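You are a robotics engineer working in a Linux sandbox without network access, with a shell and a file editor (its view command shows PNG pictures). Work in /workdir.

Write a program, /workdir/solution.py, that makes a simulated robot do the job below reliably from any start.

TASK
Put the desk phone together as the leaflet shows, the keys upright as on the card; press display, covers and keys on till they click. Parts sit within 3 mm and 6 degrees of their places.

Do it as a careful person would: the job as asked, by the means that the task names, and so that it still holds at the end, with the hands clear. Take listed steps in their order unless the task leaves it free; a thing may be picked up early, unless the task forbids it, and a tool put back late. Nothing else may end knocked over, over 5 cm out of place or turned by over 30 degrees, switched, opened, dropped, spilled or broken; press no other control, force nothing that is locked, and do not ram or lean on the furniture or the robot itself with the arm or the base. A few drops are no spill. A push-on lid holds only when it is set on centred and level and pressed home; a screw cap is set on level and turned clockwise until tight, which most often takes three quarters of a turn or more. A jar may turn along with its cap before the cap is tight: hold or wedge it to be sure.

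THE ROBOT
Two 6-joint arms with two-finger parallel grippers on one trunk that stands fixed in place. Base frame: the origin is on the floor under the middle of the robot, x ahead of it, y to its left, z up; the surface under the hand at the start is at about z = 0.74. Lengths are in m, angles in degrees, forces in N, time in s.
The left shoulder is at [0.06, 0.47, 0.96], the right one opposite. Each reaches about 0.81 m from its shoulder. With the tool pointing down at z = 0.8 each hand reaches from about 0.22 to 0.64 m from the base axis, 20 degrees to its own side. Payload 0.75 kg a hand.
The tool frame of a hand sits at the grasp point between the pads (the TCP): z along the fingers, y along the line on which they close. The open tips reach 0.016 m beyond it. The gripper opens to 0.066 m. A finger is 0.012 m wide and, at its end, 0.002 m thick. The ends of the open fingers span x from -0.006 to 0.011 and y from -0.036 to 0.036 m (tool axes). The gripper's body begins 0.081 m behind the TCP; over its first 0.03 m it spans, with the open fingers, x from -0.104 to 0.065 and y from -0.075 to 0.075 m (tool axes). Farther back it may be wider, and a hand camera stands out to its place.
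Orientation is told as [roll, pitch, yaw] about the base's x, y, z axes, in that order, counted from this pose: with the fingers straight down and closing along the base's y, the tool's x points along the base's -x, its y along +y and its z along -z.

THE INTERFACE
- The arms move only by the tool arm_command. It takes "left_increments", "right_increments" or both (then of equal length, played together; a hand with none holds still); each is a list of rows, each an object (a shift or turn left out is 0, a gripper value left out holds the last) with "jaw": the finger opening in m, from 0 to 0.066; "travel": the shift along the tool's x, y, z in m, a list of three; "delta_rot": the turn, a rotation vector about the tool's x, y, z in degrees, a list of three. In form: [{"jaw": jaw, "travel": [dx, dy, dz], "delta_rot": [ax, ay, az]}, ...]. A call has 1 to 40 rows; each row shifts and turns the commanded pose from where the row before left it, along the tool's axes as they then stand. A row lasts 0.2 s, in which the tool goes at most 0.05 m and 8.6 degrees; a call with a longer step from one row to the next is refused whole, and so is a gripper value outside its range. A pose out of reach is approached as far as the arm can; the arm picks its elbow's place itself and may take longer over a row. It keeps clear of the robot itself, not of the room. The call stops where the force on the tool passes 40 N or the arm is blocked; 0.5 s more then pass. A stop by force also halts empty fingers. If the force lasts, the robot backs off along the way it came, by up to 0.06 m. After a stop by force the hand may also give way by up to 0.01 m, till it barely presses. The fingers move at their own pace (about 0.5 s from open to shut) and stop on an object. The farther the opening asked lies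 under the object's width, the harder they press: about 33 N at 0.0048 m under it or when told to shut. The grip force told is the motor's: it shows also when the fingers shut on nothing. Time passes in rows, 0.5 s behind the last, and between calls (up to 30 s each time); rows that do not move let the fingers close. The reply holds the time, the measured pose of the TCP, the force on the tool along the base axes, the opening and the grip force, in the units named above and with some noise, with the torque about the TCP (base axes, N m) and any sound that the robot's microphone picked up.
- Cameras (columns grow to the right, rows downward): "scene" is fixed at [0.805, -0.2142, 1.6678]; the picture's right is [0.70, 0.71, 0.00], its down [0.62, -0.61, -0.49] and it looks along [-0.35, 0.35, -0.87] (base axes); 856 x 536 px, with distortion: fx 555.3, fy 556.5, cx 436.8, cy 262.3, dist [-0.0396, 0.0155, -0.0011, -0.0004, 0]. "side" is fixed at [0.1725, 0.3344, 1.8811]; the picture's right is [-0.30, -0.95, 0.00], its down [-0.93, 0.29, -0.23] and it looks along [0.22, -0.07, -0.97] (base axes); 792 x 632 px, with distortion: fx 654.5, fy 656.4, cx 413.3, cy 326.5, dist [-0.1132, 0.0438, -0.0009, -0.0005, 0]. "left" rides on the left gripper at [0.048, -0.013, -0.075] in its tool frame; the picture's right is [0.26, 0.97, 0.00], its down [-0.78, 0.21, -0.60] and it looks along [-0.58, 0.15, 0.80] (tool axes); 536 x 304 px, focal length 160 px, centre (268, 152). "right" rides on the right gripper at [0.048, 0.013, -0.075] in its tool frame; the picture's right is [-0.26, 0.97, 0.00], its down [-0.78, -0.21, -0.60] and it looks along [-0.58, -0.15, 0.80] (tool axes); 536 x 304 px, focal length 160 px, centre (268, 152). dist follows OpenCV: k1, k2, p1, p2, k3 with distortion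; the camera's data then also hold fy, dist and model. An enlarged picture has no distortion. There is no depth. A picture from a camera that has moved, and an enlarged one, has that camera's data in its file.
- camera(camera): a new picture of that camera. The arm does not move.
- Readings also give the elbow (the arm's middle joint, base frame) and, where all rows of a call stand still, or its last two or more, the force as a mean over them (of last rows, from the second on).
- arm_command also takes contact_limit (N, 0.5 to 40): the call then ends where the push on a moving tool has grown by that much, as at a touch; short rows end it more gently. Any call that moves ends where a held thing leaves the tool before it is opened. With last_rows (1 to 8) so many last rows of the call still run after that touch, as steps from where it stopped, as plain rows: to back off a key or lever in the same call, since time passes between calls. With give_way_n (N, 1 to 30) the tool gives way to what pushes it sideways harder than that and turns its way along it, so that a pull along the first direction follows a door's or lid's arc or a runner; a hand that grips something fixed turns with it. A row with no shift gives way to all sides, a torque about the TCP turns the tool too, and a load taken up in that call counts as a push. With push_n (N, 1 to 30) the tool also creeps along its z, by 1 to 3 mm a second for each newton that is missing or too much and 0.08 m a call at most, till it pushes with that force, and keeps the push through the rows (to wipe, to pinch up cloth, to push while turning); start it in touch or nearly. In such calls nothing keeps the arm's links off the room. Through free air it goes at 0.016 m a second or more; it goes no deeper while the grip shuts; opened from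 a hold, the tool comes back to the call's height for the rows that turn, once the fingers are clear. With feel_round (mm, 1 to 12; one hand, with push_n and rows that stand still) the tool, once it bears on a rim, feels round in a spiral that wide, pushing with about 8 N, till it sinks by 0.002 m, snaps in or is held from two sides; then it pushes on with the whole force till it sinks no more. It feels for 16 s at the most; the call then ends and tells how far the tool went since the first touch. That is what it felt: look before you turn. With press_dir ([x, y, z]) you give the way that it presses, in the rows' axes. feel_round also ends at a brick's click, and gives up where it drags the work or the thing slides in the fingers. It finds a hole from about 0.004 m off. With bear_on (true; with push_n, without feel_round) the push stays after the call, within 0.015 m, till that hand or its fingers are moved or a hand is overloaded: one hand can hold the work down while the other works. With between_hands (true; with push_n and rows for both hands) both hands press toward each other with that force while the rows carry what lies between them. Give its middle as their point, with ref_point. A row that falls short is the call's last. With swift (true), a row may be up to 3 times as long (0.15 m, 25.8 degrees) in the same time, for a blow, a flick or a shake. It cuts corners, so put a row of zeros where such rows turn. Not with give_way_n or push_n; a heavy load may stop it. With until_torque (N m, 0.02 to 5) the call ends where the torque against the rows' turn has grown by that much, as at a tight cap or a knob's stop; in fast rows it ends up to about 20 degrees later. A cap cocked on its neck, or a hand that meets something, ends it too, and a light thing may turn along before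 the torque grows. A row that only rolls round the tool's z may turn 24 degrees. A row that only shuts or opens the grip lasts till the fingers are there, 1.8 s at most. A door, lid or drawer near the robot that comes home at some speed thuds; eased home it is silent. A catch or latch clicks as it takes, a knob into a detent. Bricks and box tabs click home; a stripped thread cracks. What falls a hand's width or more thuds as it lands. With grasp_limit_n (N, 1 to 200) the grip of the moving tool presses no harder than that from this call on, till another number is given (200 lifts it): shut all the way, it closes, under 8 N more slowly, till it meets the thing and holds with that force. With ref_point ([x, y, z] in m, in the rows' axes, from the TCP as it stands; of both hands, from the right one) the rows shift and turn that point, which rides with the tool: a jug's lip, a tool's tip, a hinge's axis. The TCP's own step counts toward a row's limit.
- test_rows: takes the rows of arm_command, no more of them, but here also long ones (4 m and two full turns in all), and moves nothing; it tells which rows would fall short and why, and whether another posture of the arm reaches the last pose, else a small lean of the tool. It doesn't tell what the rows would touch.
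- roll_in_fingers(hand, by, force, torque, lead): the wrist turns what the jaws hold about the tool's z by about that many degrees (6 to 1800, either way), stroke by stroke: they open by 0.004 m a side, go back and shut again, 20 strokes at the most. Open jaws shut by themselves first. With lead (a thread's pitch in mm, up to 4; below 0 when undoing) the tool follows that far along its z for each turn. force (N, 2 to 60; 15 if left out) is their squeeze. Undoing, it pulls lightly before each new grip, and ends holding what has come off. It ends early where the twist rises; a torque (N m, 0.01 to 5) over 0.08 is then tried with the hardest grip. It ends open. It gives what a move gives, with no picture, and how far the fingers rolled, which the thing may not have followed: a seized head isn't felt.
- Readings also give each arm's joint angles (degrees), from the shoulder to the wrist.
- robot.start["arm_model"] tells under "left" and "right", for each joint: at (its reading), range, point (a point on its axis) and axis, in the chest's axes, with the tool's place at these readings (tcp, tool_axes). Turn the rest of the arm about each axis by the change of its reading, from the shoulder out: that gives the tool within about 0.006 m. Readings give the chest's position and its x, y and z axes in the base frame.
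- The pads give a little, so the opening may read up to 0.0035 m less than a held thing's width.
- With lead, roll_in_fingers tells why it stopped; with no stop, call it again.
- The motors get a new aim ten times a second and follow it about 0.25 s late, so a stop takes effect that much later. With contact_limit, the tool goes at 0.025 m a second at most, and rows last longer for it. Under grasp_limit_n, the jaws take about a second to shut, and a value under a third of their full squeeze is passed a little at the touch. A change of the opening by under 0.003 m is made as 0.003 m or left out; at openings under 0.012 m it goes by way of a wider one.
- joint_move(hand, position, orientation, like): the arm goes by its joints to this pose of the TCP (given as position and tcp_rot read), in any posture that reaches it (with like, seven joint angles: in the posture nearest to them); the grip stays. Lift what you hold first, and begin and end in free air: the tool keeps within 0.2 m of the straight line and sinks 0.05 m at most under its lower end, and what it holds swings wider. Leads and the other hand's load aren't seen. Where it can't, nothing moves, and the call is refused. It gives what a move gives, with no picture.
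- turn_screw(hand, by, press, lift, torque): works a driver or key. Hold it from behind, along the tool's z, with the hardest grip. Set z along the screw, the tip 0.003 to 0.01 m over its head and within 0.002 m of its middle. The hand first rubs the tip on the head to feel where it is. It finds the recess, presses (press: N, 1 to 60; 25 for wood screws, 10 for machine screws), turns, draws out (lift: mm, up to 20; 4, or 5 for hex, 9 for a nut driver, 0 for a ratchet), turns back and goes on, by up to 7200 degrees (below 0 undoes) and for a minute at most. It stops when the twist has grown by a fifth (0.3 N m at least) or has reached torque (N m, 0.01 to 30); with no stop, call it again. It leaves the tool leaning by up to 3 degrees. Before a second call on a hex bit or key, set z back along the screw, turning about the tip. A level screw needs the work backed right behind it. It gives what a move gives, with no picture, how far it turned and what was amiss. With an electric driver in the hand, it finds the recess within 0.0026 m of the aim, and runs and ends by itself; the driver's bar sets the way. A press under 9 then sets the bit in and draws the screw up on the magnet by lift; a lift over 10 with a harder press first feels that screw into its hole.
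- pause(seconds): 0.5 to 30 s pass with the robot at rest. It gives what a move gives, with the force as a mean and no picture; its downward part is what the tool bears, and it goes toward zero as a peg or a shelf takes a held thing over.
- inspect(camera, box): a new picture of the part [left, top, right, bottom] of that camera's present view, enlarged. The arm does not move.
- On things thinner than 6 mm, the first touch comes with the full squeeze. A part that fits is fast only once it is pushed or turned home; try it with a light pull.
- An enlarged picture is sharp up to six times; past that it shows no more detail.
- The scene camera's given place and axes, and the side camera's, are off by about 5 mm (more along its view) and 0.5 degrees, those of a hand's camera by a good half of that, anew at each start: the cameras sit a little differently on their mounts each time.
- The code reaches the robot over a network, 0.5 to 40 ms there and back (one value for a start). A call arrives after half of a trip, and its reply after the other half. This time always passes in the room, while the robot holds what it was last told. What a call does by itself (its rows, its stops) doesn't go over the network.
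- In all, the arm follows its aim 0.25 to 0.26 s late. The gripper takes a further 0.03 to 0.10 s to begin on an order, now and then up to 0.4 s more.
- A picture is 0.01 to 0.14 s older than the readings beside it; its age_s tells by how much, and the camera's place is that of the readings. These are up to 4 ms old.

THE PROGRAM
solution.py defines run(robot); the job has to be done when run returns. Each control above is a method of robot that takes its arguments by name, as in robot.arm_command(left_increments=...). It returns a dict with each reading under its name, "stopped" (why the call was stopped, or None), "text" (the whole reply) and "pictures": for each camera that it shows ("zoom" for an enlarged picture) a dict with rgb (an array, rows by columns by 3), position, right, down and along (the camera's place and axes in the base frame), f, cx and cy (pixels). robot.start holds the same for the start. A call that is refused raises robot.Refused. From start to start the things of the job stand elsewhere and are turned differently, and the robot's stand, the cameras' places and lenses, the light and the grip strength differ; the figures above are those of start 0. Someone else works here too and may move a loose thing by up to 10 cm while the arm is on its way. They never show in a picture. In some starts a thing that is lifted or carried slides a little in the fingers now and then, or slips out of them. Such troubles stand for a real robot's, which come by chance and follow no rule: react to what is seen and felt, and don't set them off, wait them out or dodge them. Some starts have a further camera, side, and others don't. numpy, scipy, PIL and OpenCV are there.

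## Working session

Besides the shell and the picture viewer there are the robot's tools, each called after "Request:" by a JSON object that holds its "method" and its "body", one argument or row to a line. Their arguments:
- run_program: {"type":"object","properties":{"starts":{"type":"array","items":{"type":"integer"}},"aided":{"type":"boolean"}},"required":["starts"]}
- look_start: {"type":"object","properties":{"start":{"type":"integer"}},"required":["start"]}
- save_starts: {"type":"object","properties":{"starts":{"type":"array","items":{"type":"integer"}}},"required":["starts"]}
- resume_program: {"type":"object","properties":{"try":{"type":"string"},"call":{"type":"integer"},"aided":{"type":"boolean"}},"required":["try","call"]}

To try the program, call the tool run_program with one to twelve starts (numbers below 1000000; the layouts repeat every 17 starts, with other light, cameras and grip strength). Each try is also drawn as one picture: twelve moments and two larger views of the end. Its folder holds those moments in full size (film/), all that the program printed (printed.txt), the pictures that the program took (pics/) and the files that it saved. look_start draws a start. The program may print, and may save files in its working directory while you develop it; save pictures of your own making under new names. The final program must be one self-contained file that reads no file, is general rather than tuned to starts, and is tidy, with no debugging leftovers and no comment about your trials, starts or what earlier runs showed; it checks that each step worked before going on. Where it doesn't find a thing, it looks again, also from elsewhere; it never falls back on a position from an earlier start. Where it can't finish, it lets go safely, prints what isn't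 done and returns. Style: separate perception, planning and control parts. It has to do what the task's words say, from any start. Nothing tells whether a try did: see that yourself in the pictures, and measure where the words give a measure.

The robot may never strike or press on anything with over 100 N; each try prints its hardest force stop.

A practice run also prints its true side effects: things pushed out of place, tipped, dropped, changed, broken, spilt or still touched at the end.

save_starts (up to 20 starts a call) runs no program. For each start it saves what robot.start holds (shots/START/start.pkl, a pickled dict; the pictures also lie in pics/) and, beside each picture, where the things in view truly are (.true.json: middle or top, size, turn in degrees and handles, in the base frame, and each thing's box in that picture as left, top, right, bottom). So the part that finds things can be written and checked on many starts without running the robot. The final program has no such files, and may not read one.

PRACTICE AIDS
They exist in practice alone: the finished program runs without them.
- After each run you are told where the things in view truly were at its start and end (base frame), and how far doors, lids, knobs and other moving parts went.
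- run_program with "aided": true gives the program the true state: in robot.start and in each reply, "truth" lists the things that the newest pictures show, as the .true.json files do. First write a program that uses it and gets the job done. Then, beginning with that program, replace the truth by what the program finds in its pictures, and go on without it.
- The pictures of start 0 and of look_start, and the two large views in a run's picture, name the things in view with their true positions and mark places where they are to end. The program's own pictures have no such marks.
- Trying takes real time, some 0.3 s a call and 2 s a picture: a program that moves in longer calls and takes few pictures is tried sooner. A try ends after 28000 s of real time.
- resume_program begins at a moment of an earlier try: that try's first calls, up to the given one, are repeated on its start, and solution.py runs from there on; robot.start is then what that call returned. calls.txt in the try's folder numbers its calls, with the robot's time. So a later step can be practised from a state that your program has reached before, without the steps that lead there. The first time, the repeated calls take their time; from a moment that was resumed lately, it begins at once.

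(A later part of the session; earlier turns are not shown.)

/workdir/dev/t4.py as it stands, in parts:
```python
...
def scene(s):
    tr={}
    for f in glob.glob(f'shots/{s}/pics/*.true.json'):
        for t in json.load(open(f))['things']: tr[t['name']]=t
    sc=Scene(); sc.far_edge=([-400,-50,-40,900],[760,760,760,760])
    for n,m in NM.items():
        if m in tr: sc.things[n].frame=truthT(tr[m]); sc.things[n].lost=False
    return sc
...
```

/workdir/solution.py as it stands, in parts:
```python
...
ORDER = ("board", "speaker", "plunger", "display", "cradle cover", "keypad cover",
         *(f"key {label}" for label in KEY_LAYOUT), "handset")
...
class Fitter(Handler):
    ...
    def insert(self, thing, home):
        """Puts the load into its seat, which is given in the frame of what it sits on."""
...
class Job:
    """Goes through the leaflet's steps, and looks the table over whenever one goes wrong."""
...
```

```bash
cd /workdir; cat dev/lib.py dev/debug.py dev/res.sh dev/ed.py; cat src/g_control.py; sed -n 1,30p src/c_parts.py
```

```text
import os; os.environ["OMP_NUM_THREADS"]="1"; os.environ["OPENBLAS_NUM_THREADS"]="1"
import sys,pickle,glob,time
for _f in sorted(glob.glob('/workdir/src/*.py')): exec(compile(open(_f).read(),_f,'exec'))
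exec(compile(open('/workdir/dev/debug.py').read(),'/workdir/dev/debug.py','exec'))
import os,sys,pickle,glob,time
cv2.setNumThreads(1)
np.set_printoptions(precision=1,suppress=True,linewidth=220)
NM={'tub':'phone tub','board':'circuit board','keypad cover':'keypad cover','cradle cover':'cradle cover','handset':'spare handset','display':'phone display','speaker':'phone speaker','plunger':'hook plunger'}
NM.update({'key '+a:b+' keycap' for a,b in zip('123456789*0#','one two three four five six seven eight nine star zero pound'.split())})
SH={NM[k]:v.shape for k,v in KINDS.items() if k!='key'}
def truthT(t): return flat_pose(t['centre'][0]*1000,t['centre'][1]*1000,740,t['yaw']*DEG)
def down(x,y,z,yaw=0): return pose((x,y,z),rot_z(yaw*DEG)@FINGERS_DOWN)
def draw(view,bodies,screens=(),k=1):
    im=(255*(view.rgb[:,:,::-1]/255.)**.7).astype(np.uint8).copy()
    im[view.covered]=im[view.covered]//2+np.uint8([60,0,0])
    if k!=1: im=cv2.resize(im,None,fx=k,fy=k,interpolation=cv2.INTER_CUBIC)
    P,A,W,*_=visible_edges(view,bodies,screens) if bodies else ([],[],[])
    if len(P):
        for (u,v),w in zip((view.pixels(P)+.5)*k-.5,W): cv2.circle(im,(int(u*8),int(v*8)),6,(0,0,255) if w>.6 else (0,255,255),-1,cv2.LINE_AA,3)
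    return im
def grid(ims,n,w,h):
    o=[]
    for im in ims:
        k=min(w/im.shape[1],h/im.shape[0]); im=cv2.resize(im,None,fx=k,fy=k,interpolation=cv2.INTER_AREA); z=np.zeros((h,w,3),np.uint8); z[:im.shape[0],:im.shape[1]]=im[:h,:w]; o.append(z)
    while len(o)%n: o.append(np.zeros_like(o[0]))
    return np.vstack([np.hstack(o[i:i+n]) for i in range(0,len(o),n)])
class Rec:
    now=None
    def __init__(s,robot): s.r=robot; s.start=robot.start; s.Refused=robot.Refused; s.n=0; s.t=0; s.truth={t['name']:t for t in robot.start.get('truth',[])}; Rec.now=s; s.log=open('log.txt','w',buffering=1); s.calls=open('calls.pkl','wb')
    def __getattr__(s,n):
        def f(**k):
            try: out=getattr(s.r,n)(**k)
            except s.Refused as e: note('!! REFUSED',n,str(e)[:300]); raise
            s.n+=1; s.t=out.get('time_s',s.t); pickle.dump((s.n,n,k,{a:b for a,b in out.items() if a not in('pictures','truth')}),s.calls); s.calls.flush()
            s.truth.update({t['name']:t for t in out.get('truth',[])})
            for l in out['text'].split('\n'):
                if any(w in l.lower() for w in('sound','heard','click','thud','stopped','out of reach')): note('  !',l[:170])
            return out
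        return f
def note(*a,quiet=False):
    r=Rec.now; s=' '.join(str(x) for x in a).replace('np.float64','').replace('array','')
    if r: r.log.write(f'{r.n} {s}\n')
    else: print(s)
def st(v): return '[%.1f %.1f %.1f|%.1f %.1f %.1f]'%(*v[:3],*(v[3:]/DEG))
def off(T,goal): return st(step_from(inverse(goal)@T,np.zeros(3)))
def step_text(m,p): return st(step_from(m,p))
def describe(plan):
    z=plan.grasp.tool[:3,:3]; return 'w%g lean %.0f at %s yaw %.0f'%(plan.grasp.width,np.arcsin(z[2,0])/DEG,plan.start[:2,3].round(),yaw_of((plan.start@plan.grasp.tool)[:3,:3]@FINGERS_DOWN)/DEG)
def truly(thing):
    tr=Rec.now.truth; a,b=tr.get(NM[thing.name]),tr.get('phone tub')
    if not a or not b: return ''
    p=carry(inverse(truthT(b)),np.array(a['centre'])*1000)
    return 'TRUE %s yaw %.0f tilt %s z %s'%(p[:2],wrap((a['yaw']-b['yaw'])*DEG)/DEG,a.get('tilt'),np.array(a['foot_top_z'])*1000-740)
def shown(what,view,bodies,*more,screens=()):
    more=list(more)
    if more and isinstance(more[-1],Kind):
        kind=more.pop(); T=more.pop(); tr=[t for n,t in Rec.now.truth.items() if n==NM.get(kind.name) or (kind.name=='key' and 'keycap' in n)]
        t=min(tr,key=lambda t:norm((truthT(t)-T)[:2,3]),default=None); more.append(T[:3,3].round())
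        if t and norm((truthT(t)-T)[:2,3])<25: more+=[t['name'],'d',(T-truthT(t))[:3,3],'yaw %.0f'%(wrap(yaw_of(T)-t['yaw']*DEG)/DEG)]
    note(what,*more); os.makedirs('dbg',exist_ok=True); n=Rec.now.n; name='dbg/%04d_%s'%(n,what.split()[0])
    cv2.imwrite(name+'.jpg',draw(view,bodies,screens),[1,85])
    shapes={id(k.shape):n for n,k in {**KINDS,**PARTS}.items()}
    pickle.dump(dict(png=cv2.imencode('.jpg',view.rgb,[1,97])[1],f=view.f,centre=view.centre,camera=view.camera,tool=view.tool,covered=np.packbits(view.covered),bodies=[(shapes[id(s)],f) for s,f in bodies],screens=[(shapes[id(s)],f) for s,f in screens]),open(name+'.pkl','wb'))
def load_shown(path):
    d=pickle.load(open(path,'rb')); rgb=cv2.imdecode(d['png'],1); v=View(dict(rgb=rgb,f=d['f'],cx=d['centre'][0]+.5,cy=d['centre'][1]+.5),d['camera']); v.tool=d['tool']
    v.covered=np.unpackbits(d['covered'])[:v.covered.size].reshape(v.covered.shape)>0
    K={**KINDS,**PARTS}; v.names=[n for n,f in d['bodies']]
    return v,[(K[n].shape,f) for n,f in d['bodies']],[(K[n].shape,f) for n,f in d['screens']]
def keep_face(ink,label,score):
    if Rec.now: os.makedirs('faces',exist_ok=True); cv2.imwrite('faces/%s_%04d_%03d.png'%(label.replace('*','s').replace('#','p'),Rec.now.n,score*1000),(ink*255).astype(np.uint8))
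def checkpoint(name,crew):
    r=Rec.now; sc=crew.scene
    arms={s:{k:(v if k!='hand' else (v.mount,v.errors)) for k,v in a.__dict__.items() if k!='link'} for s,a in crew.arms.items()}
    os.makedirs('ck',exist_ok=True)
    if not os.path.exists('ck/map.pk'): pickle.dump(sc.map.__dict__,open('ck/map.pk','wb'))
    pickle.dump(dict(arms=arms,truth=r.truth,n=r.n,working=crew.working,things=[(t.name,t.frame,t.lost,t.fitted) for t in sc.things.values()],fell=[t.name for t in sc.things.values() if t.fell],far=sc.far_edge,sounds=(crew.link.clicks,crew.link.pops),
        readings={k:v for k,v in crew.link.readings.items() if k not in('pictures',)}),open('ck/'+name.replace(' ','_').replace('*','s').replace('#','p')+'.ck','wb')); note('== checkpoint',name,'t=%.0f'%r.t)
def restore(robot,path):
    d=pickle.load(open(path,'rb')); r=Rec(robot) if robot else None
    if r: r.truth=d['truth']; r.n=d['n']
    else: r=type('R',(),{})()
    r.start={**d['readings'],'pictures':{s:a['lens'] for s,a in d['arms'].items()}}; job=Job(r); crew=job.crew
    for s,a in d['arms'].items():
        arm=crew.arms[s]; arm.hand.mount,arm.hand.errors=a.pop('hand'); arm.__dict__.update(a)
    crew.working=d['working']; sc=crew.scene; sc.far_edge=d['far']
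    sc.map=TableMap.__new__(TableMap); sc.map.__dict__.update(pickle.load(open(os.path.dirname(path)+'/map.pk','rb')))
    for n,f,lost,fit in d['things']: t=sc.things[n]; t.frame,t.lost,t.fitted,t.fell=f,lost,fit,n in d.get("fell",())
    crew.link.clicks,crew.link.pops=d.get('sounds',(sum(t.kind.clicks for t in sc.phone()),0))
    return job

def summary(job):
    r=Rec.now; L=open('log.txt').read()
    print('calls',r.n,'t=%.0f'%r.t,'feel',L.count('  feel'),'fingertips',L.count('  fingertips'),'relays',L.count('set down'),'cpu %.0f'%time.process_time(),'snaps',job.crew.link.clicks,'pops',job.crew.link.pops,'BUG'*('BUG' in L))
def wrap(angle): return (angle + np.pi) % (2 * np.pi) - np.pi
def tru_of(name):
    return Rec.now.truth.get(NM[name]) if Rec.now else None
def rummaged(what,thing,views,best,others,place,radius,*more):
    if not Rec.now: return
    shape=KINDS[thing.kind.name].shape; t=tru_of(thing.name); n=Rec.now.n
    txt='none' if best is None else '%.2f ev %.0f at %s up %s'%(best.support,best.evidence,carry(best.frame,shape.middle),np.round(best.frame[2,:3]*10))
    note('RUM',what,thing.name,place[:2].round(),radius,len(views),'views:',txt,*more,'| TRUE',t and (np.array(t['centre'])*1000,t.get('tilt'),np.array(t['foot_top_z'])*1000-740))
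    os.makedirs('dbg',exist_ok=True); name='dbg/%04d_rum'%n
    cv2.imwrite(name+'.jpg',grid([draw(v,[(shape,f)] if best else [],others) for v,f in zip(views,best.frames if best else views)],2,536,304),[1,85])
    shapes={id(k.shape):n for n,k in {**KINDS,**PARTS}.items()}
    pickle.dump(dict(views=[dict(png=cv2.imencode('.jpg',v.rgb,[1,97])[1],f=v.f,centre=v.centre,camera=v.camera,tool=v.tool,covered=np.packbits(v.covered)) for v in views],name=thing.name,frame=thing.frame,place=place,radius=radius,best=best and best.frame,truth=t,others=[(shapes[id(s)],f) for s,f in others]),open(name+'.rum','wb'))
def load_rum(path):
    d=pickle.load(open(path,'rb')); V=[]
    for e in d['views']:
        v=View(dict(rgb=cv2.imdecode(e['png'],1),f=e['f'],cx=e['centre'][0]+.5,cy=e['centre'][1]+.5),e['camera']); v.tool=e['tool']; v.covered=np.unpackbits(e['covered'])[:v.covered.size].reshape(v.covered.shape)>0; V.append(v)
    K={**KINDS,**PARTS}; d['views']=V; d['others']=[(K[n].shape,f) for n,f in d['others']]; return d
def butterfingers(job,chance,seed,once=True):
    """dev only: opens the fingers at a random row of a carrying move"""
    rng=np.random.default_rng(seed); crew=job.crew; link=crew.link; call=link.call; st={'load':None,'left':None}; done=set()
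    def f(name,**k):
        load=crew.load
        if name=='arm_command' and load and 'feel_round' not in k:
            if st['load'] is not load:
                st['load']=load; c=chance(load.thing.name) if callable(chance) else chance
                st['left']=None
                if rng.random()<c and load.thing.name not in done: st['left']=(rng.integers(1,4),rng.random())
            if st['left']:
                key=[a for a in k if a.endswith('_increments')][0]; rows=k[key]; left,share=st['left']; st['n']=st.get('n',0)
                st['left']=(left-(len(rows)>3 or st.get('lifted') is load),share); st['lifted']=load
                if st['left'][0]<=0:
                    i=int(share**.6*len(rows)); st['left']=None; done.add(load.thing.name)
                    rows=[dict(r) for r in rows[:i+2]]; rows[i]['jaw']=min(load.grasp.width+8,66)/1000
                    call(name,**{key:rows}); out=call(name,**{key:[{'travel':[0,0,0],'jaw':max(load.grasp.width-6,0)/1000}]})
                    note('DROPPED',load.thing.name,'row',i,'at',carry(crew.load_pose(),load.thing.kind.shape.middle))
                    return {**out,'stopped':'dropped'}
        return call(name,**k)
    link.call=f

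def restore_at(robot,run,ck,n):
    """State of a checkpoint, with the arms' aims carried on to call n."""
    job=restore(robot,f'/workdir/runs/{run}/ck/{ck}.ck'); crew=job.crew; r=Rec.now
    f=open(f'/workdir/runs/{run}/calls.pkl','rb')
    while True:
        i,name,k,out=pickle.load(f)
        if i>n: break
        if i<=r.n: continue
        for s,arm in crew.arms.items():
            kin=arm.hand.kinematics
            if s+'_increments' in k:
                T=kin.tool(arm.aim)
                for row in k[s+'_increments']: T=T@pose(np.array(row['travel'])*1000,rot(np.array(row.get('delta_rot',(0,0,0)))*DEG))
                arm.aim=kin.joints(T); crew.working=s
        if 'left_position' in out: crew.link.readings=out
        if 'feel_round' in k or out.get('stopped'): crew.arm.aim,crew.arm.astray=crew.arm.joints(),True
        if name=='joint_move': note('joint_move not replayed')
    r.n=n
    return job
def held_at(run,n): 
    d=pickle.load(open(f'/workdir/runs/{run}/dbg/%04d_held.pkl'%n,'rb')); return inverse(d['tool'])@d['bodies'][0][1]
#!/bin/bash
# usage: res.sh ckpath ["extra python"]
cat > /workdir/solution.py <<F
import sys; sys.path.insert(0,'/workdir/dev')
from lib import *
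def run(robot):
    job=restore(robot,'/workdir/runs/$1.ck'); crew,scene,planner,fitter=job.crew,job.scene,job.planner,job.fitter
    try:
        ${2:-job.assemble()}
    except Trouble as t: print('Giving up',t)
    job.finish(); summary(job)
F
def sub(f,a,b):
    f='/workdir/src/'+{'a':'a_geometry','b':'b_shapes','c':'c_parts','d':'d_fit','e':'e_hand','f':'f_detect','g':'g_control','h':'h_plan','i':'i_crew','j':'j_work','k':'k_run'}[f]+'.py'
    s=open(f).read(); assert s.count(a)==1,(f,s.count(a),a); open(f,'w').write(s.replace(a,b))


# ======================================================================================
# Control
# ======================================================================================

class Trouble(Exception):
    """A step did not work out; the table has to be looked over before another try."""


class Link:
    """The robot's calls, the newest readings that they gave, and the sounds heard so far."""

    def __init__(self, robot):
        self.robot, self.readings = robot, robot.start
        self.clicks = self.pops = 0  # a part pops when it comes loose again

    def call(self, name, **arguments):
        try:
            reply = getattr(self.robot, name)(**arguments)
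        except self.robot.Refused as refusal:
            raise Trouble(f"{name} was refused: {refusal}") from refusal
        if "left_position" in reply:
            self.readings = reply
        heard = str(reply.get("heard"))
        self.clicks += heard.count("snap") + heard.count("click")
        self.pops += heard.count("pop")
        return reply


class Arm:
    """Moves one arm in true coordinates, making up for its joints' friction."""

    OPEN = 66.0
    STILL = {"travel": [0, 0, 0]}
    LEAST_MOVE = np.array([0.03, 0.05, 0.1, 0.08, 0.08, 0.15]) * DEG
    LEARNING = np.array([0.2, 0.6, 0.3, 0.25, 0.3, 0.2])  # share of a miss that is put down to the lag
    STIFFNESS = np.array([300, 330, 200, 100, 100, 50]) * 1000.0  # N mm per radian

    def __init__(self, link, side):
        self.link, self.side, self.hand = link, side, Hand(side)
        self.lens = link.robot.start["pictures"][side]
        self.reading_bias = self.told_tool()[:3, 3] - self.hand.told_tool(self.lens)[:3, 3]
        self.aim = self.joints()  # what the motors were last told
        self.astray = True  # after a stop, the aim is known only roughly
        self.learnt_lag = np.zeros((2, 6))

    def reading(self, name):
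        return self.link.readings[f"{self.side}_{name}"]

    def told_tool(self):
        turn = Rotation.from_euler("xyz", self.reading("tcp_rot"), degrees=True).as_matrix()
        return pose(1000 * np.array(self.reading("position")), turn @ FINGERS_DOWN)

    def joints(self):
        return self.hand.kinematics.joints(shifted(self.told_tool(), -self.reading_bias))

    def tool(self):
        return self.hand.tool(self.joints())

    def gap(self):
        return 1000 * self.reading("finger_gap")

    def force(self):
        return np.array(self.link.readings.get(f"{self.side}_mean force", self.reading("contact_force")))

    # ---- pictures ----

    def picture(self, points=None, margin=0.0):
        """The whole view, or the part of it that holds the points and a margin round them."""
        if points is None:
            return self.link.call("camera", camera=self.side)["pictures"][self.side]
        whole = self.blank_view()
        pixels = whole.pixels(points)
        border = margin * whole.f / norm(points - whole.eye).min()
        low, high = np.maximum(pixels.min(0) - border, 0), np.minimum(pixels.max(0) + border, whole.size)
        half = whole.size / 2 * np.clip(((high - low) / whole.size).max(), 1 / 6, 1)
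        middle = np.clip((low + high) / 2, half, whole.size - half)
        frame = np.r_[middle - half, middle + half].round().astype(int)
        return self.link.call("inspect", camera=self.side, box=frame.tolist())["pictures"]["zoom"]

    def blank_view(self):
        """What the camera covers as the hand now stands, without taking a picture."""
        view = View(self.lens, self.tool() @ self.hand.mount)
        view.tool = self.tool()
        Fingers(self.gap()).cover(view, view.tool)
        return view

    def look(self, points=None, margin=0.0):
        picture = self.picture(points, margin)
        offset = self.told_tool()[:3, 3] - self.hand.told_tool(picture)[:3, 3]
        self.reading_bias = self.reading_bias + 0.1 * np.clip(offset - self.reading_bias, -0.5, 0.5)
        return self.hand.view(picture, self.gap())

    # ---- motion ----

    def lag(self, q):
        """How far each joint trails its aim while its angle falls (row 0) or rises (row 1)."""
        load = (self.hand.kinematics.UPPER * np.sin(q[1]) + self.hand.kinematics.FORE * np.sin(q[1] + q[2]) - 450) / 100
        usual = np.array([[-0.13, -2.35 - 0.5 * load, -0.9 - 0.1 * load, -0.13, -0.25, -0.18],
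                          [0.17, -0.18 - 0.16 * load, 0.03 - 0.05 * load, 0.17, 0.22, 0.2]])
        return usual * DEG + self.learnt_lag

    def play(self, aims, jaw=None, rest=0):
        """Sends joint aims as rows. Returns False if a stop cut them short."""
        rows, kinematics = [], self.hand.kinematics
        for aim in aims:
            aim = np.minimum(aim, kinematics.HIGHEST - 0.1 * DEG)
            before, after = kinematics.tool(self.aim), kinematics.tool(aim)
            distance, angle = gap_between(before, after)
            count = int(max(distance / 49, angle / (8.5 * DEG))) + 1
            shift, turn = (after - before)[:3, 3] / count, rot_vector(inverse(before) @ after) / count
            for i in range(count):
                axes = before[:3, :3] @ rot(i * turn)
                rows.append({"travel": (shift @ axes / 1000).tolist(), "delta_rot": (turn / DEG).tolist()})
            self.aim = aim
        rows += [self.STILL] * max(rest, 0 if rows else 1)
        if jaw is not None:
            rows[0] = {**rows[0], "jaw": float(np.clip(jaw, 0, self.OPEN)) / 1000}
        for first in range(0, len(rows), 40):
            reply = self.link.call("arm_command", **{f"{self.side}_increments": rows[first:first + 40]})
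            if reply["stopped"] or "out of reach" in reply["text"]:
                self.aim, self.astray = self.joints(), True
                return False
        return True

    def jump(self, tool):
        """A move through free air that also sets the motors' aim to a known value."""
        aim = self.hand.joints(tool)
        told = self.hand.kinematics.tool(aim)
        angles = Rotation.from_matrix(told[:3, :3] @ FINGERS_DOWN).as_euler("xyz", degrees=True)
        place = told[:3, 3] / 1000
        self.link.call("joint_move", hand=self.side, position=place.tolist(), orientation=angles.tolist())
        self.aim, self.astray = aim, False

    def follow(self, path, jaw=None, rest=0, extra=np.zeros(6)):
        """Leads the joints along a path; one that has next to no way to go is left alone."""
        stands, aim, aims = self.joints(), self.aim, []
        rising, run = np.zeros(6, int), np.zeros(6)
        for q in path:
            moves = np.abs(q - stands) > self.LEAST_MOVE
            now = np.where(moves, q > stands, rising)
            run = np.where(now == rising, run, 0) + moves * np.abs(q - stands)
            rising, stands = now, np.where(moves, q, stands)
            aim = np.where(moves, q + self.lag(q)[rising, np.arange(6)] + extra, aim)
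            aims.append(aim)
        if not self.play(aims, jaw, rest):
            return False
        miss = np.clip(stands - self.joints(), -0.9 * DEG, 0.9 * DEG) * (run > 0.6 * DEG) * (self.force()[2] < 4)
        self.learnt_lag[rising, np.arange(6)] += self.LEARNING * miss
        self.learnt_lag = np.clip(self.learnt_lag, -1.5 * DEG, 1.5 * DEG)
        return True

    def move(self, target, stride=35, jaw=None, rest=0):
        return self.follow(self.hand.line(self.tool(), target, stride), jaw, rest)

    def fine_step(self, target, point, lever):
        """The joint step to a near pose that leaves the elbow alone, and what each joint does.

        A turn counts as much as the shift that it makes at the end of the lever.
        """
        tool, weight = self.tool(), np.repeat((1.0, lever), 3)
        slopes = self.hand.slopes(self.joints(), point) * weight[:, None] * (1, 1, 0, 1, 1, 1)
        wanted = weight * step_from(target @ inverse(tool), carry(tool, point))
        return np.linalg.lstsq(slopes, wanted, rcond=1e-6)[0], slopes

    def line_up(self, target, point, lever, tolerance, tries):
        """Sets waist and wrist so that the shoulder alone will lower the tool to the target.

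        Shoulder and elbow jump when they reverse, so they take no part.
        """
        extra = np.zeros(6)
        for _ in range(tries):
            before = self.joints()
            step, slopes = self.fine_step(target, point, lever)
            step[1] = 0
            if norm(slopes @ step) < tolerance or not self.follow([before + step], extra=extra):
                return
            done = self.joints() - before
            extra = np.where(np.abs(done) < 0.4 * np.abs(step), extra + np.clip(step - done, -0.2 * DEG, 0.2 * DEG), 0)

    def lower(self, target, point):
        """Lowers the point to the target's height by the shoulder alone. Returns what is left."""
        def above():
            return (carry(self.tool(), point) - carry(target, point))[2]

        if above() > 0.4:
            q = self.joints()
            step = np.eye(6)[1] * above() / -self.hand.slopes(q, point)[2, 1]
            self.follow([q + share * step for share in eased(above() / 4)])
        return above()

    def push(self, newtons, point):
        """Bears down harder with a point that already rests on something, easing any pull to the side."""
        sideways = self.force() * (1, 1, 0)
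        change = newtons * UP - 0.6 * sideways * max(1 - 3 / (norm(sideways) + 0.1), 0)
        step = -change @ self.hand.slopes(self.joints(), point)[:3] / self.STIFFNESS
        return self.play([self.aim + step / 2, self.aim + step], rest=1)

    def feel_round(self, radius):
        """Lets the robot feel for the hole under the load. Its aim is then where it stands."""
        down = self.told_tool()[:3, :3].T @ -UP
        self.link.call("arm_command", **{f"{self.side}_increments": [self.STILL] * 2},
                       push_n=8, feel_round=radius, press_dir=down.tolist())
        self.aim, self.astray = self.joints(), True

    def relax(self):
        """Takes any push off, so that the joints' friction alone holds the arm."""
        q = self.joints()
        self.play([(self.aim + q + self.lag(q).mean(0)) / 2, q + self.lag(q).mean(0)])

    def grip(self, jaw):
        self.play([], jaw)
        return self.gap()


def stem_place(column, row):
    """Middle of a key stem on the board; row 0 lies next to the display."""
    return np.array([-12 + 26.0 * (column - 1), -32 + 23.0 * (1.5 - row)])


TUB = Shape([
    box((210, 180), (0.5, 24), soft=1, foot=0.3, step=HUE, hollows=(
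        box((52.6, 174.8), (6, 25), (-76.1, 0), soft=1, step=LIT),
        box((146.8, 174.8), (6, 25), (29, 0), soft=1, step=LIT))),
    *[box((129.5, 4.5), (6, 8.5), (29, y), foot=0, weight=0.6, step=LIT) for y in (75, 12, -32, -75)],
    cylinder(46.5, (6, 9.5), (-76, -28), foot=0, step=LIT,
             hollows=(cylinder(39, (0, 20), (-76, -28), foot=0, step=LIT),)),
    box((28.5, 22.5), (6, 10.7), (-76, 20), foot=0, step=LIT,
        hollows=(box((23, 17), (0, 20), (-76, 20), foot=0, step=LIT),)),
], spacing=3)
BOARD = Shape([
    box((145, 173), (0, 1.6), foot=0.3),
    box((77.4, 91.3), (1.6, 14.4), (-12, -32), soft=0.3, foot=0),
    *[box((8, 5.3), (14.4, 22.6), stem_place(c, r), soft=1, foot=0) for c in range(3) for r in range(4)],
    box((30, 7), (1.6, 8.4), (0, 55), soft=1, foot=0),
    box((22, 50), (1.6, 13.4), (52, -10), soft=0.4, foot=0),
    box((14, 14), (1.6, 3.4), (52, -58), foot=0),
], spacing=3)
KEYPAD_COVER = Shape([
    box((151.7, 180), (5, 13), soft=0.8, foot=0.5, step=LIT, hollows=(
        box((98.8, 38.8), (0, 14), (0, 55), soft=0.8, step=LIT),
        box((79.8, 93.7), (0, 14), (-12.1, -31.9), soft=0.8, step=LIT)))], spacing=3)
CRADLE_COVER = Shape([
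```

```bash
cd /workdir; for d in runs/04[5-9]_start*; do n=$(grep -c "TROUBLE.*keypad cover" $d/log.txt 2>/dev/null); [ "$n" != 0 ] && echo $d $(grep "TROUBLE.*keypad cover" $d/log.txt | cut -c1-70| tr '\n' '|'); done; echo; grep -h "PLAN keypad cover" runs/04[6-9]_start*/log.txt | cut -c1-200 | head -70
```

```text
runs/047_start55 316 TROUBLE the keypad cover has slipped out |
runs/049_start78 368 TROUBLE the keypad cover is not in its seat |
runs/049_start79 395 TROUBLE the keypad cover does not click in |

318 PLAN keypad cover left home cost 6.3 w48 lean 0 at [465. 292.] yaw 92
305 PLAN keypad cover left home cost 7.0 w48 lean 0 at [562. 585.] yaw -90
335 PLAN keypad cover left home cost 7.1 w48 lean 0 at [564. 584.] yaw -88
295 PLAN keypad cover left home cost 5.8 w48 lean 0 at [557. 588.] yaw 67
300 PLAN keypad cover left [402. 337.] cost 18.3 w20.6 lean 0 at [592. 371.] yaw 4
317 PLAN keypad cover left home cost 8.6 w48 lean 20 at [404. 336.] yaw -120
290 PLAN keypad cover left home cost 12.8 w48 lean 10 at [590. 438.] yaw -89
328 PLAN keypad cover left [468. 559.] cost 16.3 w20.6 lean 0 at [628. 525.] yaw -1
346 PLAN keypad cover left home cost 5.1 w48 lean 0 at [465. 558.] yaw -120
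275 PLAN keypad cover left home cost 10.5 w48 lean 10 at [597. 568.] yaw -94
321 PLAN keypad cover left home cost 6.5 w48 lean -10 at [607. 513.] yaw -12
350 PLAN keypad cover left home cost 14.4 w48 lean 0 at [601. 406.] yaw 88
273 PLAN keypad cover left home cost 9.2 w48 lean 0 at [586. 572.] yaw 113
286 PLAN keypad cover left home cost 5.9 w48 lean 0 at [540. 489.] yaw -1
282 PLAN keypad cover left home cost 6.2 w48 lean 0 at [551. 494.] yaw -86
304 PLAN keypad cover left home cost 10.5 w48 lean 0 at [582. 388.] yaw -90
304 PLAN keypad cover left [480. 496.] cost 16.0 w20.6 lean 0 at [614. 441.] yaw 8
322 PLAN keypad cover left home cost 6.0 w48 lean 0 at [480. 495.] yaw -120
318 PLAN keypad cover left home cost 7.0 w48 lean 0 at [564. 583.] yaw -90
313 PLAN keypad cover left home cost 5.6 w48 lean 0 at [574. 557.] yaw 93
322 PLAN keypad cover left home cost 7.8 w48 lean 0 at [577. 504.] yaw 94
323 PLAN keypad cover left home cost 10.2 w48 lean 20 at [637. 418.] yaw 80
298 PLAN keypad cover left home cost 7.3 w48 lean 10 at [613. 411.] yaw 99
302 PLAN keypad cover left home cost 5.8 w48 lean 0 at [557. 586.] yaw 67
319 PLAN keypad cover left [405. 337.] cost 18.8 w20.6 lean 0 at [592. 370.] yaw 4
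336 PLAN keypad cover left home cost 9.1 w48 lean 20 at [404. 337.] yaw -120
388 PLAN keypad cover right home cost 10.0 w48 lean 20 at [460.  41.] yaw 177
307 PLAN keypad cover left home cost 12.7 w48 lean 10 at [588. 436.] yaw -89
395 PLAN keypad cover left home cost 11.3 w48 lean 20 at [483.  94.] yaw -175
317 PLAN keypad cover left [504. 481.] cost 16.9 w20.6 lean 0 at [629. 527.] yaw -1
339 PLAN keypad cover left home cost 5.6 w48 lean 0 at [502. 480.] yaw 30
278 PLAN keypad cover left home cost 10.3 w48 lean 10 at [597. 568.] yaw -94
328 PLAN keypad cover left home cost 6.4 w48 lean -10 at [605. 515.] yaw -12
330 PLAN keypad cover left home cost 13.7 w48 lean 0 at [601. 406.] yaw 88
```

```bash
cd /workdir; cat > dev/sol_cover.py <<'E'
import sys; sys.path.insert(0,'/workdir/dev')
import lib
from lib import *
lib.Job.missing=lambda self:[self.scene.things[n] for n in ORDER[:6] if not self.scene.things[n].fitted]
E
cp dev/sol_cover.py solution.py; cat src/i_crew.py | sed -n 1,130p
```

```text
# ======================================================================================
# The job: surveying, handling and fitting, in the leaflet's order
# ======================================================================================

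@dataclass
class Load:
    thing: Thing
    grasp: Grasp
    held: np.ndarray  # the thing's pose in the tool's frame

    def present_grasp(self):
        return replace(self.grasp, tool=inverse(self.held))


class Crew:
    """Both arms and what they know. One works at a time, while the other waits aside."""

    PARKS = {"left": pose((255, 650, 1000), FINGERS_DOWN), "right": pose((255, -400, 1000), FINGERS_DOWN)}

    def __init__(self, robot):
        self.link, self.scene = Link(robot), Scene()
        self.arms = {side: Arm(self.link, side) for side in ("left", "right")}
        self.planner = Planner(self.scene, {side: arm.hand for side, arm in self.arms.items()})
        self.working, self.load = None, None

    @property
    def arm(self):
        return self.arms[self.working]

    def start(self):
        for side in ("right", "left"):
            self.arms[side].jump(self.PARKS[side])

    def use(self, side):
        if self.working not in (None, side):
            self.park()
        self.working = side
        return self.arm

    def park(self):
        if self.working:
            self.travel(self.PARKS[self.working])
        self.working = None

    def travel(self, goal, jaw=Arm.OPEN, rest=0):
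        """Takes the working hand to a pose through the air, with its load if it has one."""
        arm, load = self.arm, self.load
        if arm.astray:
            arm.move(raised(arm.tool(), 40), 12)
            arm.jump(raised(arm.tool(), 10))
        opening = arm.gap() if load else max(arm.gap(), jaw)
        path = self.planner.route(arm.side, arm.tool(), goal, opening, load)
        arrived = arm.follow(path, None if load else jaw, rest)
        self.check_grip()
        if not arrived:
            raise Trouble("the arm was stopped on its way")

    def load_pose(self):
        return self.arm.tool() @ self.load.held

    def check_grip(self):
        if self.load and self.arm.gap() < self.load.grasp.width - 4.2:
            thing = self.load.thing
            thing.fall(self.load_pose())
            self.load = None
            raise Trouble(f"the {thing.name} has slipped out")

    def past_load(self, view):
        return view.behind(self.load.thing.kind.shape, view.tool @ self.load.held) if self.load else view

    def look_at(self, target, distance, points=None, margin=0.0, swerve=0.0, bearing=None):
        """Brings the nearer hand over a place and takes a picture; a loaded hand looks itself."""
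        def remoteness(side):
            return norm(self.arms[side].hand.kinematics.shoulder - target) - 120 * (side == self.working)

        sides = [self.working] if self.load else sorted(self.arms, key=remoteness)
        side, tool = (self.planner.viewpoint(target, distance, sides, swerve) if bearing is None else
                      self.planner.side_view(target, distance, bearing, sides))
        if side is None:
            return None
        self.use(side)
        self.travel(tool, rest=1)
        return self.past_load(self.arm.look(points, margin))


class Surveyor:
    """Calibrates the hands and finds the parts."""

    SWEEPS = {"left": (680, 430, 180), "right": (-70, -320)}
    # Places of the camera, and the ways that its side of the hand faces.
    EYES_OVER_BOARD = (((-40, 0, 230), (-1, 0, 0)), ((0, 30, 160), (-0.3, 1, 0)), ((0, -30, 160), (-0.3, -1, 0)))
    EYES = {"left": (((460, 330, 1020), (-1, 0, 0)), ((300, 280, 960), (-0.5, 0, 1)), ((400, 650, 1020), (-1, 0.5, 0))),
            "right": (((330, -60, 1080), (0, 0, 1)), ((420, 30, 1020), (0, 0, 1)), ((520, -150, 1060), (0, 0, 1)),
                      ((300, -250, 1100), (0.5, 0, 1)), ((330, 60, 950), (-0.5, 0, 1)))}
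    ENOUGH = 0.58  # support from which on a fit is believed

    def __init__(self, crew):
        self.crew, self.scene = crew, crew.scene

    def view_from(self, side, eye, target, back, points=None, margin=0.0):
        hand = self.crew.arms[side].hand
        tool = hand.aimed(np.array(eye, float), target, np.array(back, float))
        if hand.room(tool) < 4 * DEG or self.scene.hand_clearance(tool, Arm.OPEN, ()) < -12:
            return None
        self.crew.use(side)
        self.crew.travel(tool, rest=1)
        return self.crew.arm.look(points, margin)

    # ---- calibration ----

    def calibrate(self):
        for arm in self.crew.arms.values():
            fingers = Fingers(arm.gap()).points
            tips = carry(arm.tool(), fingers[fingers[:, 2] > -7])
            any(arm.hand.find_mount([arm.picture(), arm.picture(tips, 6)], arm.gap()) for _ in range(3))
        for _ in range(3):
            for arm in self.crew.arms.values():
                arm.hand.errors = np.zeros(9)
            board = self.find_board()
            if board is not None and self.calibrate_on(board):
                return
        raise Trouble("the hands could not be calibrated on the board")

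    def find_board(self):
        for x, y in ((380, 420), (380, 180), (380, 650), (540, 420), (540, 180), (360, 0)):
            view = self.view_from("left", (min(x - 40, 450), max(y, 130), 1060), (x, y, TABLE), (-1, 0.27, 0))
            for guess in TableMap([view]).candidates(BOARD, KINDS["board"].tint)[:2] if view else ():
                fits = [(locate([view], [(BOARD, start)], view.tool[:3, 3], spread(7, 3.5)), start)
```

Request:
{"method": "run_program", "body": {
  "starts": [114,97,89,87,99,115,112],
  "aided": true
}}

```text
start 114: the program ran to its end; ended at 482 s after 370 calls; force stops 0; side effects: none; picture: runs/052_start114/film.png
truly, at the start (base frame, m): phone tub middle [0.555, 0.265, 0.752], turned 93.0 degrees; circuit board middle [0.382, 0.501, 0.751], turned -98.0 degrees; phone speaker middle [0.317, 0.294, 0.748], turned 172.0 degrees; hook plunger middle [0.304, 0.358, 0.757], turned -110.0 degrees; spare handset middle [0.442, -0.186, 0.758], turned 84.0 degrees; phone display middle [0.346, 0.158, 0.75], turned -73.0 degrees; cradle cover middle [0.4, 0.702, 0.749], turned 48.0 degrees; keypad cover middle [0.63, 0.525, 0.746], turned -1.0 degrees; eight keycap middle [0.338, -0.063, 0.747], turned -137.0 degrees; star keycap middle [0.479, -0.027, 0.747], turned -100.0 degrees; three keycap middle [0.647, -0.127, 0.747], turned -150.0 degrees; five keycap middle [0.684, 0.256, 0.747], turned -134.0 degrees; pound keycap middle [0.562, 0.081, 0.747], turned 135.0 degrees; one keycap middle [0.557, 0.122, 0.747], turned -2.0 degrees; seven keycap middle [0.41, 0.095, 0.747], turned 112.0 degrees; zero keycap middle [0.389, -0.006, 0.747], turned 147.0 degrees
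truly, at the end (base frame, m): phone tub middle [0.554, 0.256, 0.752], turned 91.0 degrees; circuit board middle [0.554, 0.285, 0.76], turned 91.0 degrees; phone speaker middle [0.584, 0.181, 0.754], turned -42.0 degrees; hook plunger middle [0.536, 0.18, 0.763], turned 91.0 degrees; spare handset middle [0.442, -0.186, 0.758], turned 84.0 degrees; phone display middle [0.499, 0.284, 0.761], turned 92.0 degrees; cradle cover middle [0.556, 0.18, 0.768], turned 91.0 degrees; keypad cover middle [0.554, 0.286, 0.766], turned 91.0 degrees; eight keycap middle [0.338, -0.063, 0.747], turned -137.0 degrees; star keycap middle [0.479, -0.027, 0.747], turned -100.0 degrees; three keycap middle [0.647, -0.127, 0.747], turned -150.0 degrees; five keycap middle [0.684, 0.256, 0.747], turned -134.0 degrees; pound keycap middle [0.562, 0.081, 0.747], turned 135.0 degrees; one keycap middle [0.557, 0.122, 0.747], turned -2.0 degrees; seven keycap middle [0.41, 0.095, 0.747], turned 112.0 degrees; zero keycap middle [0.389, -0.006, 0.747], turned 147.0 degrees
The phone is put together.
calls 370 t=482 feel 1 fingertips 1 relays 1 cpu 49 snaps 3 pops 0

start 97: the program ran to its end; ended at 539 s after 377 calls; force stops 0; side effects: none; picture: runs/052_start97/film.png
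truly, at the start (base frame, m): phone tub middle [0.555, 0.265, 0.752], turned 93.0 degrees; circuit board middle [0.382, 0.501, 0.751], turned -98.0 degrees; phone speaker middle [0.317, 0.294, 0.748], turned 172.0 degrees; hook plunger middle [0.304, 0.358, 0.757], turned -110.0 degrees; spare handset middle [0.442, -0.186, 0.758], turned 84.0 degrees; phone display middle [0.346, 0.158, 0.75], turned -73.0 degrees; cradle cover middle [0.4, 0.702, 0.749], turned 48.0 degrees; keypad cover middle [0.63, 0.525, 0.746], turned -1.0 degrees; eight keycap middle [0.338, -0.063, 0.747], turned -137.0 degrees; star keycap middle [0.479, -0.027, 0.747], turned -100.0 degrees; three keycap middle [0.647, -0.127, 0.747], turned -150.0 degrees; five keycap middle [0.684, 0.256, 0.747], turned -134.0 degrees; pound keycap middle [0.562, 0.081, 0.747], turned 135.0 degrees; one keycap middle [0.557, 0.122, 0.747], turned -2.0 degrees; seven keycap middle [0.41, 0.095, 0.747], turned 112.0 degrees; zero keycap middle [0.389, -0.006, 0.747], turned 147.0 degrees
truly, at the end (base frame, m): phone tub middle [0.562, 0.259, 0.752], turned 92.0 degrees; circuit board middle [0.561, 0.288, 0.76], turned 92.0 degrees; phone speaker middle [0.593, 0.184, 0.754], turned -44.0 degrees; hook plunger middle [0.545, 0.182, 0.763], turned 92.0 degrees; spare handset middle [0.442, -0.186, 0.758], turned 84.0 degrees; phone display middle [0.506, 0.286, 0.761], turned 92.0 degrees; cradle cover middle [0.565, 0.183, 0.768], turned 92.0 degrees; keypad cover middle [0.561, 0.288, 0.766], turned 92.0 degrees; eight keycap middle [0.338, -0.063, 0.747], turned -137.0 degrees; star keycap middle [0.479, -0.027, 0.747], turned -100.0 degrees; three keycap middle [0.654, -0.19, 0.747], turned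 -141.0 degrees; five keycap middle [0.684, 0.256, 0.747], turned -134.0 degrees; pound keycap middle [0.562, 0.081, 0.747], turned 135.0 degrees; one keycap middle [0.557, 0.122, 0.747], turned -2.0 degrees; seven keycap middle [0.41, 0.095, 0.747], turned 112.0 degrees; zero keycap middle [0.389, -0.006, 0.747], turned 147.0 degrees
Setback with the keypad cover: the keypad cover has slipped out
The phone is put together.
calls 377 t=539 feel 2 fingertips 1 relays 0 cpu 67 snaps 3 pops 0

start 89: the program ran to its end; ended at 643 s after 460 calls; force stops 0; side effects: none; picture: runs/052_start89/film.png
truly, at the start (base frame, m): phone tub middle [0.436, 0.286, 0.752], turned 2.0 degrees; circuit board middle [0.337, 0.49, 0.751], turned -97.0 degrees; phone speaker middle [0.283, 0.33, 0.748], turned 14.0 degrees; hook plunger middle [0.264, 0.248, 0.757], turned 64.0 degrees; spare handset middle [0.571, 0.003, 0.758], turned -4.0 degrees; phone display middle [0.271, 0.148, 0.75], turned -96.0 degrees; cradle cover middle [0.339, 0.711, 0.749], turned 173.0 degrees; keypad cover middle [0.562, 0.583, 0.746], turned 0.0 degrees; eight keycap middle [0.51, -0.03, 0.747], turned 26.0 degrees; star keycap middle [0.511, 0.435, 0.747], turned -4.0 degrees; three keycap middle [0.44, 0.049, 0.747], turned -78.0 degrees; five keycap middle [0.305, -0.015, 0.747], turned -144.0 degrees; pound keycap middle [0.493, 0.12, 0.747], turned -21.0 degrees; one keycap middle [0.592, 0.154, 0.747], turned -132.0 degrees; seven keycap middle [0.438, -0.004, 0.747], turned 178.0 degrees; zero keycap middle [0.617, 0.297, 0.747], turned 47.0 degrees
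truly, at the end (base frame, m): phone tub middle [0.44, 0.288, 0.752], turned 2.0 degrees; circuit board middle [0.468, 0.289, 0.76], turned 2.0 degrees; phone speaker middle [0.364, 0.258, 0.754], turned 32.0 degrees; hook plunger middle [0.363, 0.306, 0.763], turned 2.0 degrees; spare handset middle [0.571, 0.003, 0.758], turned -4.0 degrees; phone display middle [0.467, 0.344, 0.761], turned 1.0 degrees; cradle cover middle [0.364, 0.286, 0.768], turned 2.0 degrees; keypad cover middle [0.469, 0.289, 0.766], turned 2.0 degrees; eight keycap middle [0.51, -0.03, 0.747], turned 26.0 degrees; star keycap middle [0.511, 0.435, 0.747], turned -4.0 degrees; three keycap middle [0.44, 0.049, 0.747], turned -78.0 degrees; five keycap middle [0.305, -0.015, 0.747], turned -144.0 degrees; pound keycap middle [0.493, 0.12, 0.747], turned -21.0 degrees; one keycap middle [0.592, 0.154, 0.747], turned -132.0 degrees; seven keycap middle [0.438, -0.004, 0.747], turned 178.0 degrees; zero keycap middle [0.617, 0.297, 0.747], turned 47.0 degrees
Setback with the board: the board has slipped out
Setback with the speaker: the speaker has slipped out
Setback with the speaker: the speaker has slipped out
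Setback with the display: the display has slipped out
The phone is put together.
calls 460 t=643 feel 1 fingertips 1 relays 0 cpu 120 snaps 3 pops 0

start 87: the program ran to its end; ended at 447 s after 360 calls; force stops 0; side effects: none; picture: runs/052_start87/film.png
truly, at the start (base frame, m): phone tub middle [0.501, 0.171, 0.752], turned -89.0 degrees; circuit board middle [0.374, 0.394, 0.751], turned -97.0 degrees; phone speaker middle [0.362, 0.522, 0.748], turned -126.0 degrees; hook plunger middle [0.611, -0.052, 0.757], turned 150.0 degrees; spare handset middle [0.627, -0.194, 0.758], turned -38.0 degrees; phone display middle [0.354, 0.061, 0.75], turned -92.0 degrees; cradle cover middle [0.499, 0.577, 0.749], turned -83.0 degrees; keypad cover middle [0.586, 0.388, 0.746], turned 0.0 degrees; eight keycap middle [0.39, -0.212, 0.747], turned -165.0 degrees; star keycap middle [0.4, 0.034, 0.747], turned -168.0 degrees; three keycap middle [0.31, -0.067, 0.747], turned -54.0 degrees; five keycap middle [0.401, -0.004, 0.747], turned 163.0 degrees; pound keycap middle [0.361, -0.05, 0.747], turned 125.0 degrees; one keycap middle [0.535, 0.009, 0.747], turned -95.0 degrees; seven keycap middle [0.569, -0.047, 0.747], turned 47.0 degrees; zero keycap middle [0.385, -0.103, 0.747], turned -88.0 degrees
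truly, at the end (base frame, m): phone tub middle [0.502, 0.171, 0.752], turned -89.0 degrees; circuit board middle [0.503, 0.142, 0.76], turned -89.0 degrees; phone speaker middle [0.472, 0.247, 0.754], turned -34.0 degrees; hook plunger middle [0.52, 0.248, 0.763], turned -89.0 degrees; spare handset middle [0.627, -0.194, 0.758], turned -38.0 degrees; phone display middle [0.558, 0.143, 0.761], turned -88.0 degrees; cradle cover middle [0.5, 0.247, 0.768], turned -89.0 degrees; keypad cover middle [0.503, 0.142, 0.766], turned -89.0 degrees; eight keycap middle [0.39, -0.212, 0.747], turned -165.0 degrees; star keycap middle [0.4, 0.034, 0.747], turned -168.0 degrees; three keycap middle [0.31, -0.067, 0.747], turned -54.0 degrees; five keycap middle [0.401, -0.004, 0.747], turned 163.0 degrees; pound keycap middle [0.361, -0.05, 0.747], turned 125.0 degrees; one keycap middle [0.535, 0.009, 0.747], turned -95.0 degrees; seven keycap middle [0.569, -0.047, 0.747], turned 47.0 degrees; zero keycap middle [0.385, -0.103, 0.747], turned -88.0 degrees
The phone is put together.
calls 360 t=446 feel 1 fingertips 1 relays 1 cpu 46 snaps 3 pops 0

start 99: the program ran to its end; ended at 414 s after 341 calls; force stops 0; side effects: none; picture: runs/052_start99/film.png
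truly, at the start (base frame, m): phone tub middle [0.495, 0.25, 0.752], turned -90.0 degrees; circuit board middle [0.388, 0.511, 0.751], turned -3.0 degrees; phone speaker middle [0.374, 0.033, 0.748], turned 143.0 degrees; hook plunger middle [0.345, 0.089, 0.757], turned -104.0 degrees; spare handset middle [0.38, -0.152, 0.758], turned 178.0 degrees; phone display middle [0.329, 0.165, 0.75], turned -131.0 degrees; cradle cover middle [0.445, 0.694, 0.749], turned 106.0 degrees; keypad cover middle [0.602, 0.513, 0.746], turned -102.0 degrees; eight keycap middle [0.442, 0.063, 0.747], turned -118.0 degrees; star keycap middle [0.662, 0.294, 0.747], turned -11.0 degrees; three keycap middle [0.505, 0.03, 0.747], turned 69.0 degrees; five keycap middle [0.409, 0.11, 0.747], turned 108.0 degrees; pound keycap middle [0.456, -0.073, 0.747], turned -83.0 degrees; one keycap middle [0.306, 0.372, 0.747], turned -162.0 degrees; seven keycap middle [0.685, 0.369, 0.747], turned 139.0 degrees; zero keycap middle [0.537, 0.091, 0.747], turned 53.0 degrees
truly, at the end (base frame, m): phone tub middle [0.491, 0.252, 0.752], turned -90.0 degrees; circuit board middle [0.492, 0.223, 0.76], turned -90.0 degrees; phone speaker middle [0.463, 0.327, 0.754], turned 53.0 degrees; hook plunger middle [0.511, 0.328, 0.763], turned -90.0 degrees; spare handset middle [0.38, -0.152, 0.758], turned 178.0 degrees; phone display middle [0.547, 0.223, 0.761], turned 90.0 degrees; cradle cover middle [0.491, 0.328, 0.768], turned -90.0 degrees; keypad cover middle [0.492, 0.223, 0.766], turned -90.0 degrees; eight keycap middle [0.442, 0.063, 0.747], turned -118.0 degrees; star keycap middle [0.662, 0.294, 0.747], turned -11.0 degrees; three keycap middle [0.505, 0.03, 0.747], turned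 69.0 degrees; five keycap middle [0.409, 0.11, 0.747], turned 108.0 degrees; pound keycap middle [0.456, -0.073, 0.747], turned -83.0 degrees; one keycap middle [0.306, 0.372, 0.747], turned -162.0 degrees; seven keycap middle [0.685, 0.369, 0.747], turned 139.0 degrees; zero keycap middle [0.537, 0.091, 0.747], turned 53.0 degrees
The phone is put together.
calls 341 t=414 feel 0 fingertips 1 relays 0 cpu 45 snaps 3 pops 0

start 115: the program ran to its end; ended at 453 s after 374 calls; force stops 0; side effects: none; picture: runs/052_start115/film.png
truly, at the start (base frame, m): phone tub middle [0.51, 0.315, 0.752], turned -88.0 degrees; circuit board middle [0.401, 0.529, 0.751], turned -85.0 degrees; phone speaker middle [0.344, 0.343, 0.748], turned 102.0 degrees; hook plunger middle [0.644, 0.43, 0.757], turned -80.0 degrees; spare handset middle [0.545, -0.104, 0.758], turned -36.0 degrees; phone display middle [0.407, -0.019, 0.75], turned -47.0 degrees; cradle cover middle [0.388, 0.717, 0.749], turned -136.0 degrees; keypad cover middle [0.597, 0.566, 0.746], turned -4.0 degrees; eight keycap middle [0.492, 0.174, 0.747], turned -92.0 degrees; star keycap middle [0.376, 0.124, 0.747], turned -164.0 degrees; three keycap middle [0.616, 0.157, 0.747], turned 0.0 degrees; five keycap middle [0.364, 0.262, 0.747], turned -122.0 degrees; pound keycap middle [0.525, 0.026, 0.747], turned 109.0 degrees; one keycap middle [0.571, 0.095, 0.747], turned 114.0 degrees; seven keycap middle [0.308, 0.108, 0.747], turned -59.0 degrees; zero keycap middle [0.67, 0.356, 0.747], turned -148.0 degrees
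truly, at the end (base frame, m): phone tub middle [0.518, 0.311, 0.752], turned -87.0 degrees; circuit board middle [0.519, 0.282, 0.76], turned -87.0 degrees; phone speaker middle [0.486, 0.386, 0.754], turned 27.0 degrees; hook plunger middle [0.534, 0.388, 0.763], turned -87.0 degrees; spare handset middle [0.545, -0.104, 0.758], turned -36.0 degrees; phone display middle [0.574, 0.285, 0.761], turned -87.0 degrees; cradle cover middle [0.514, 0.387, 0.768], turned -87.0 degrees; keypad cover middle [0.519, 0.282, 0.766], turned -87.0 degrees; eight keycap middle [0.492, 0.174, 0.747], turned -92.0 degrees; star keycap middle [0.376, 0.124, 0.747], turned -164.0 degrees; three keycap middle [0.616, 0.157, 0.747], turned 0.0 degrees; five keycap middle [0.364, 0.262, 0.747], turned -122.0 degrees; pound keycap middle [0.525, 0.026, 0.747], turned 109.0 degrees; one keycap middle [0.571, 0.095, 0.747], turned 114.0 degrees; seven keycap middle [0.308, 0.108, 0.747], turned -59.0 degrees; zero keycap middle [0.67, 0.356, 0.747], turned -148.0 degrees
Setback with the speaker: the speaker is not where it was
The phone is put together.
calls 374 t=453 feel 1 fingertips 1 relays 0 cpu 48 snaps 3 pops 0

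start 112: the program ran to its end; ended at 694 s after 505 calls; force stops 1, the hardest at 40 N; side effects: none; picture: runs/052_start112/film.png
truly, at the start (base frame, m): phone tub middle [0.457, 0.078, 0.752], turned -94.0 degrees; circuit board middle [0.363, 0.322, 0.751], turned -93.0 degrees; phone speaker middle [0.254, 0.123, 0.748], turned -89.0 degrees; hook plunger middle [0.309, 0.053, 0.757], turned 123.0 degrees; spare handset middle [0.363, -0.288, 0.758], turned -169.0 degrees; phone display middle [0.295, -0.048, 0.75], turned 75.0 degrees; cradle cover middle [0.345, 0.537, 0.749], turned 136.0 degrees; keypad cover middle [0.589, 0.375, 0.746], turned 4.0 degrees; eight keycap middle [0.276, 0.202, 0.747], turned 175.0 degrees; star keycap middle [0.63, -0.074, 0.747], turned 166.0 degrees; three keycap middle [0.594, -0.213, 0.747], turned 1.0 degrees; five keycap middle [0.369, -0.106, 0.747], turned -92.0 degrees; pound keycap middle [0.451, -0.13, 0.747], turned 89.0 degrees; one keycap middle [0.258, -0.181, 0.747], turned -98.0 degrees; seven keycap middle [0.409, -0.074, 0.747], turned 79.0 degrees; zero keycap middle [0.571, -0.281, 0.747], turned 107.0 degrees
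truly, at the end (base frame, m): phone tub middle [0.463, 0.078, 0.752], turned -94.0 degrees; circuit board middle [0.461, 0.05, 0.76], turned -94.0 degrees; phone speaker middle [0.44, 0.156, 0.754], turned 3.0 degrees; hook plunger middle [0.488, 0.153, 0.763], turned -94.0 degrees; spare handset middle [0.363, -0.288, 0.758], turned -169.0 degrees; phone display middle [0.516, 0.046, 0.761], turned 86.0 degrees; cradle cover middle [0.468, 0.154, 0.768], turned -94.0 degrees; keypad cover middle [0.461, 0.049, 0.766], turned -94.0 degrees; eight keycap middle [0.276, 0.202, 0.747], turned 175.0 degrees; star keycap middle [0.63, -0.074, 0.747], turned 166.0 degrees; three keycap middle [0.594, -0.213, 0.747], turned 1.0 degrees; five keycap middle [0.369, -0.106, 0.747], turned -92.0 degrees; pound keycap middle [0.451, -0.13, 0.747], turned 89.0 degrees; one keycap middle [0.258, -0.181, 0.747], turned -98.0 degrees; seven keycap middle [0.409, -0.074, 0.747], turned 79.0 degrees; zero keycap middle [0.571, -0.281, 0.747], turned 107.0 degrees
Setback with the keypad cover: the keypad cover has slipped out
Setback with the keypad cover: the keypad cover does not click in
The phone is put together.
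calls 505 t=694 feel 1 fingertips 4 relays 1 cpu 111 snaps 3 pops 0
```

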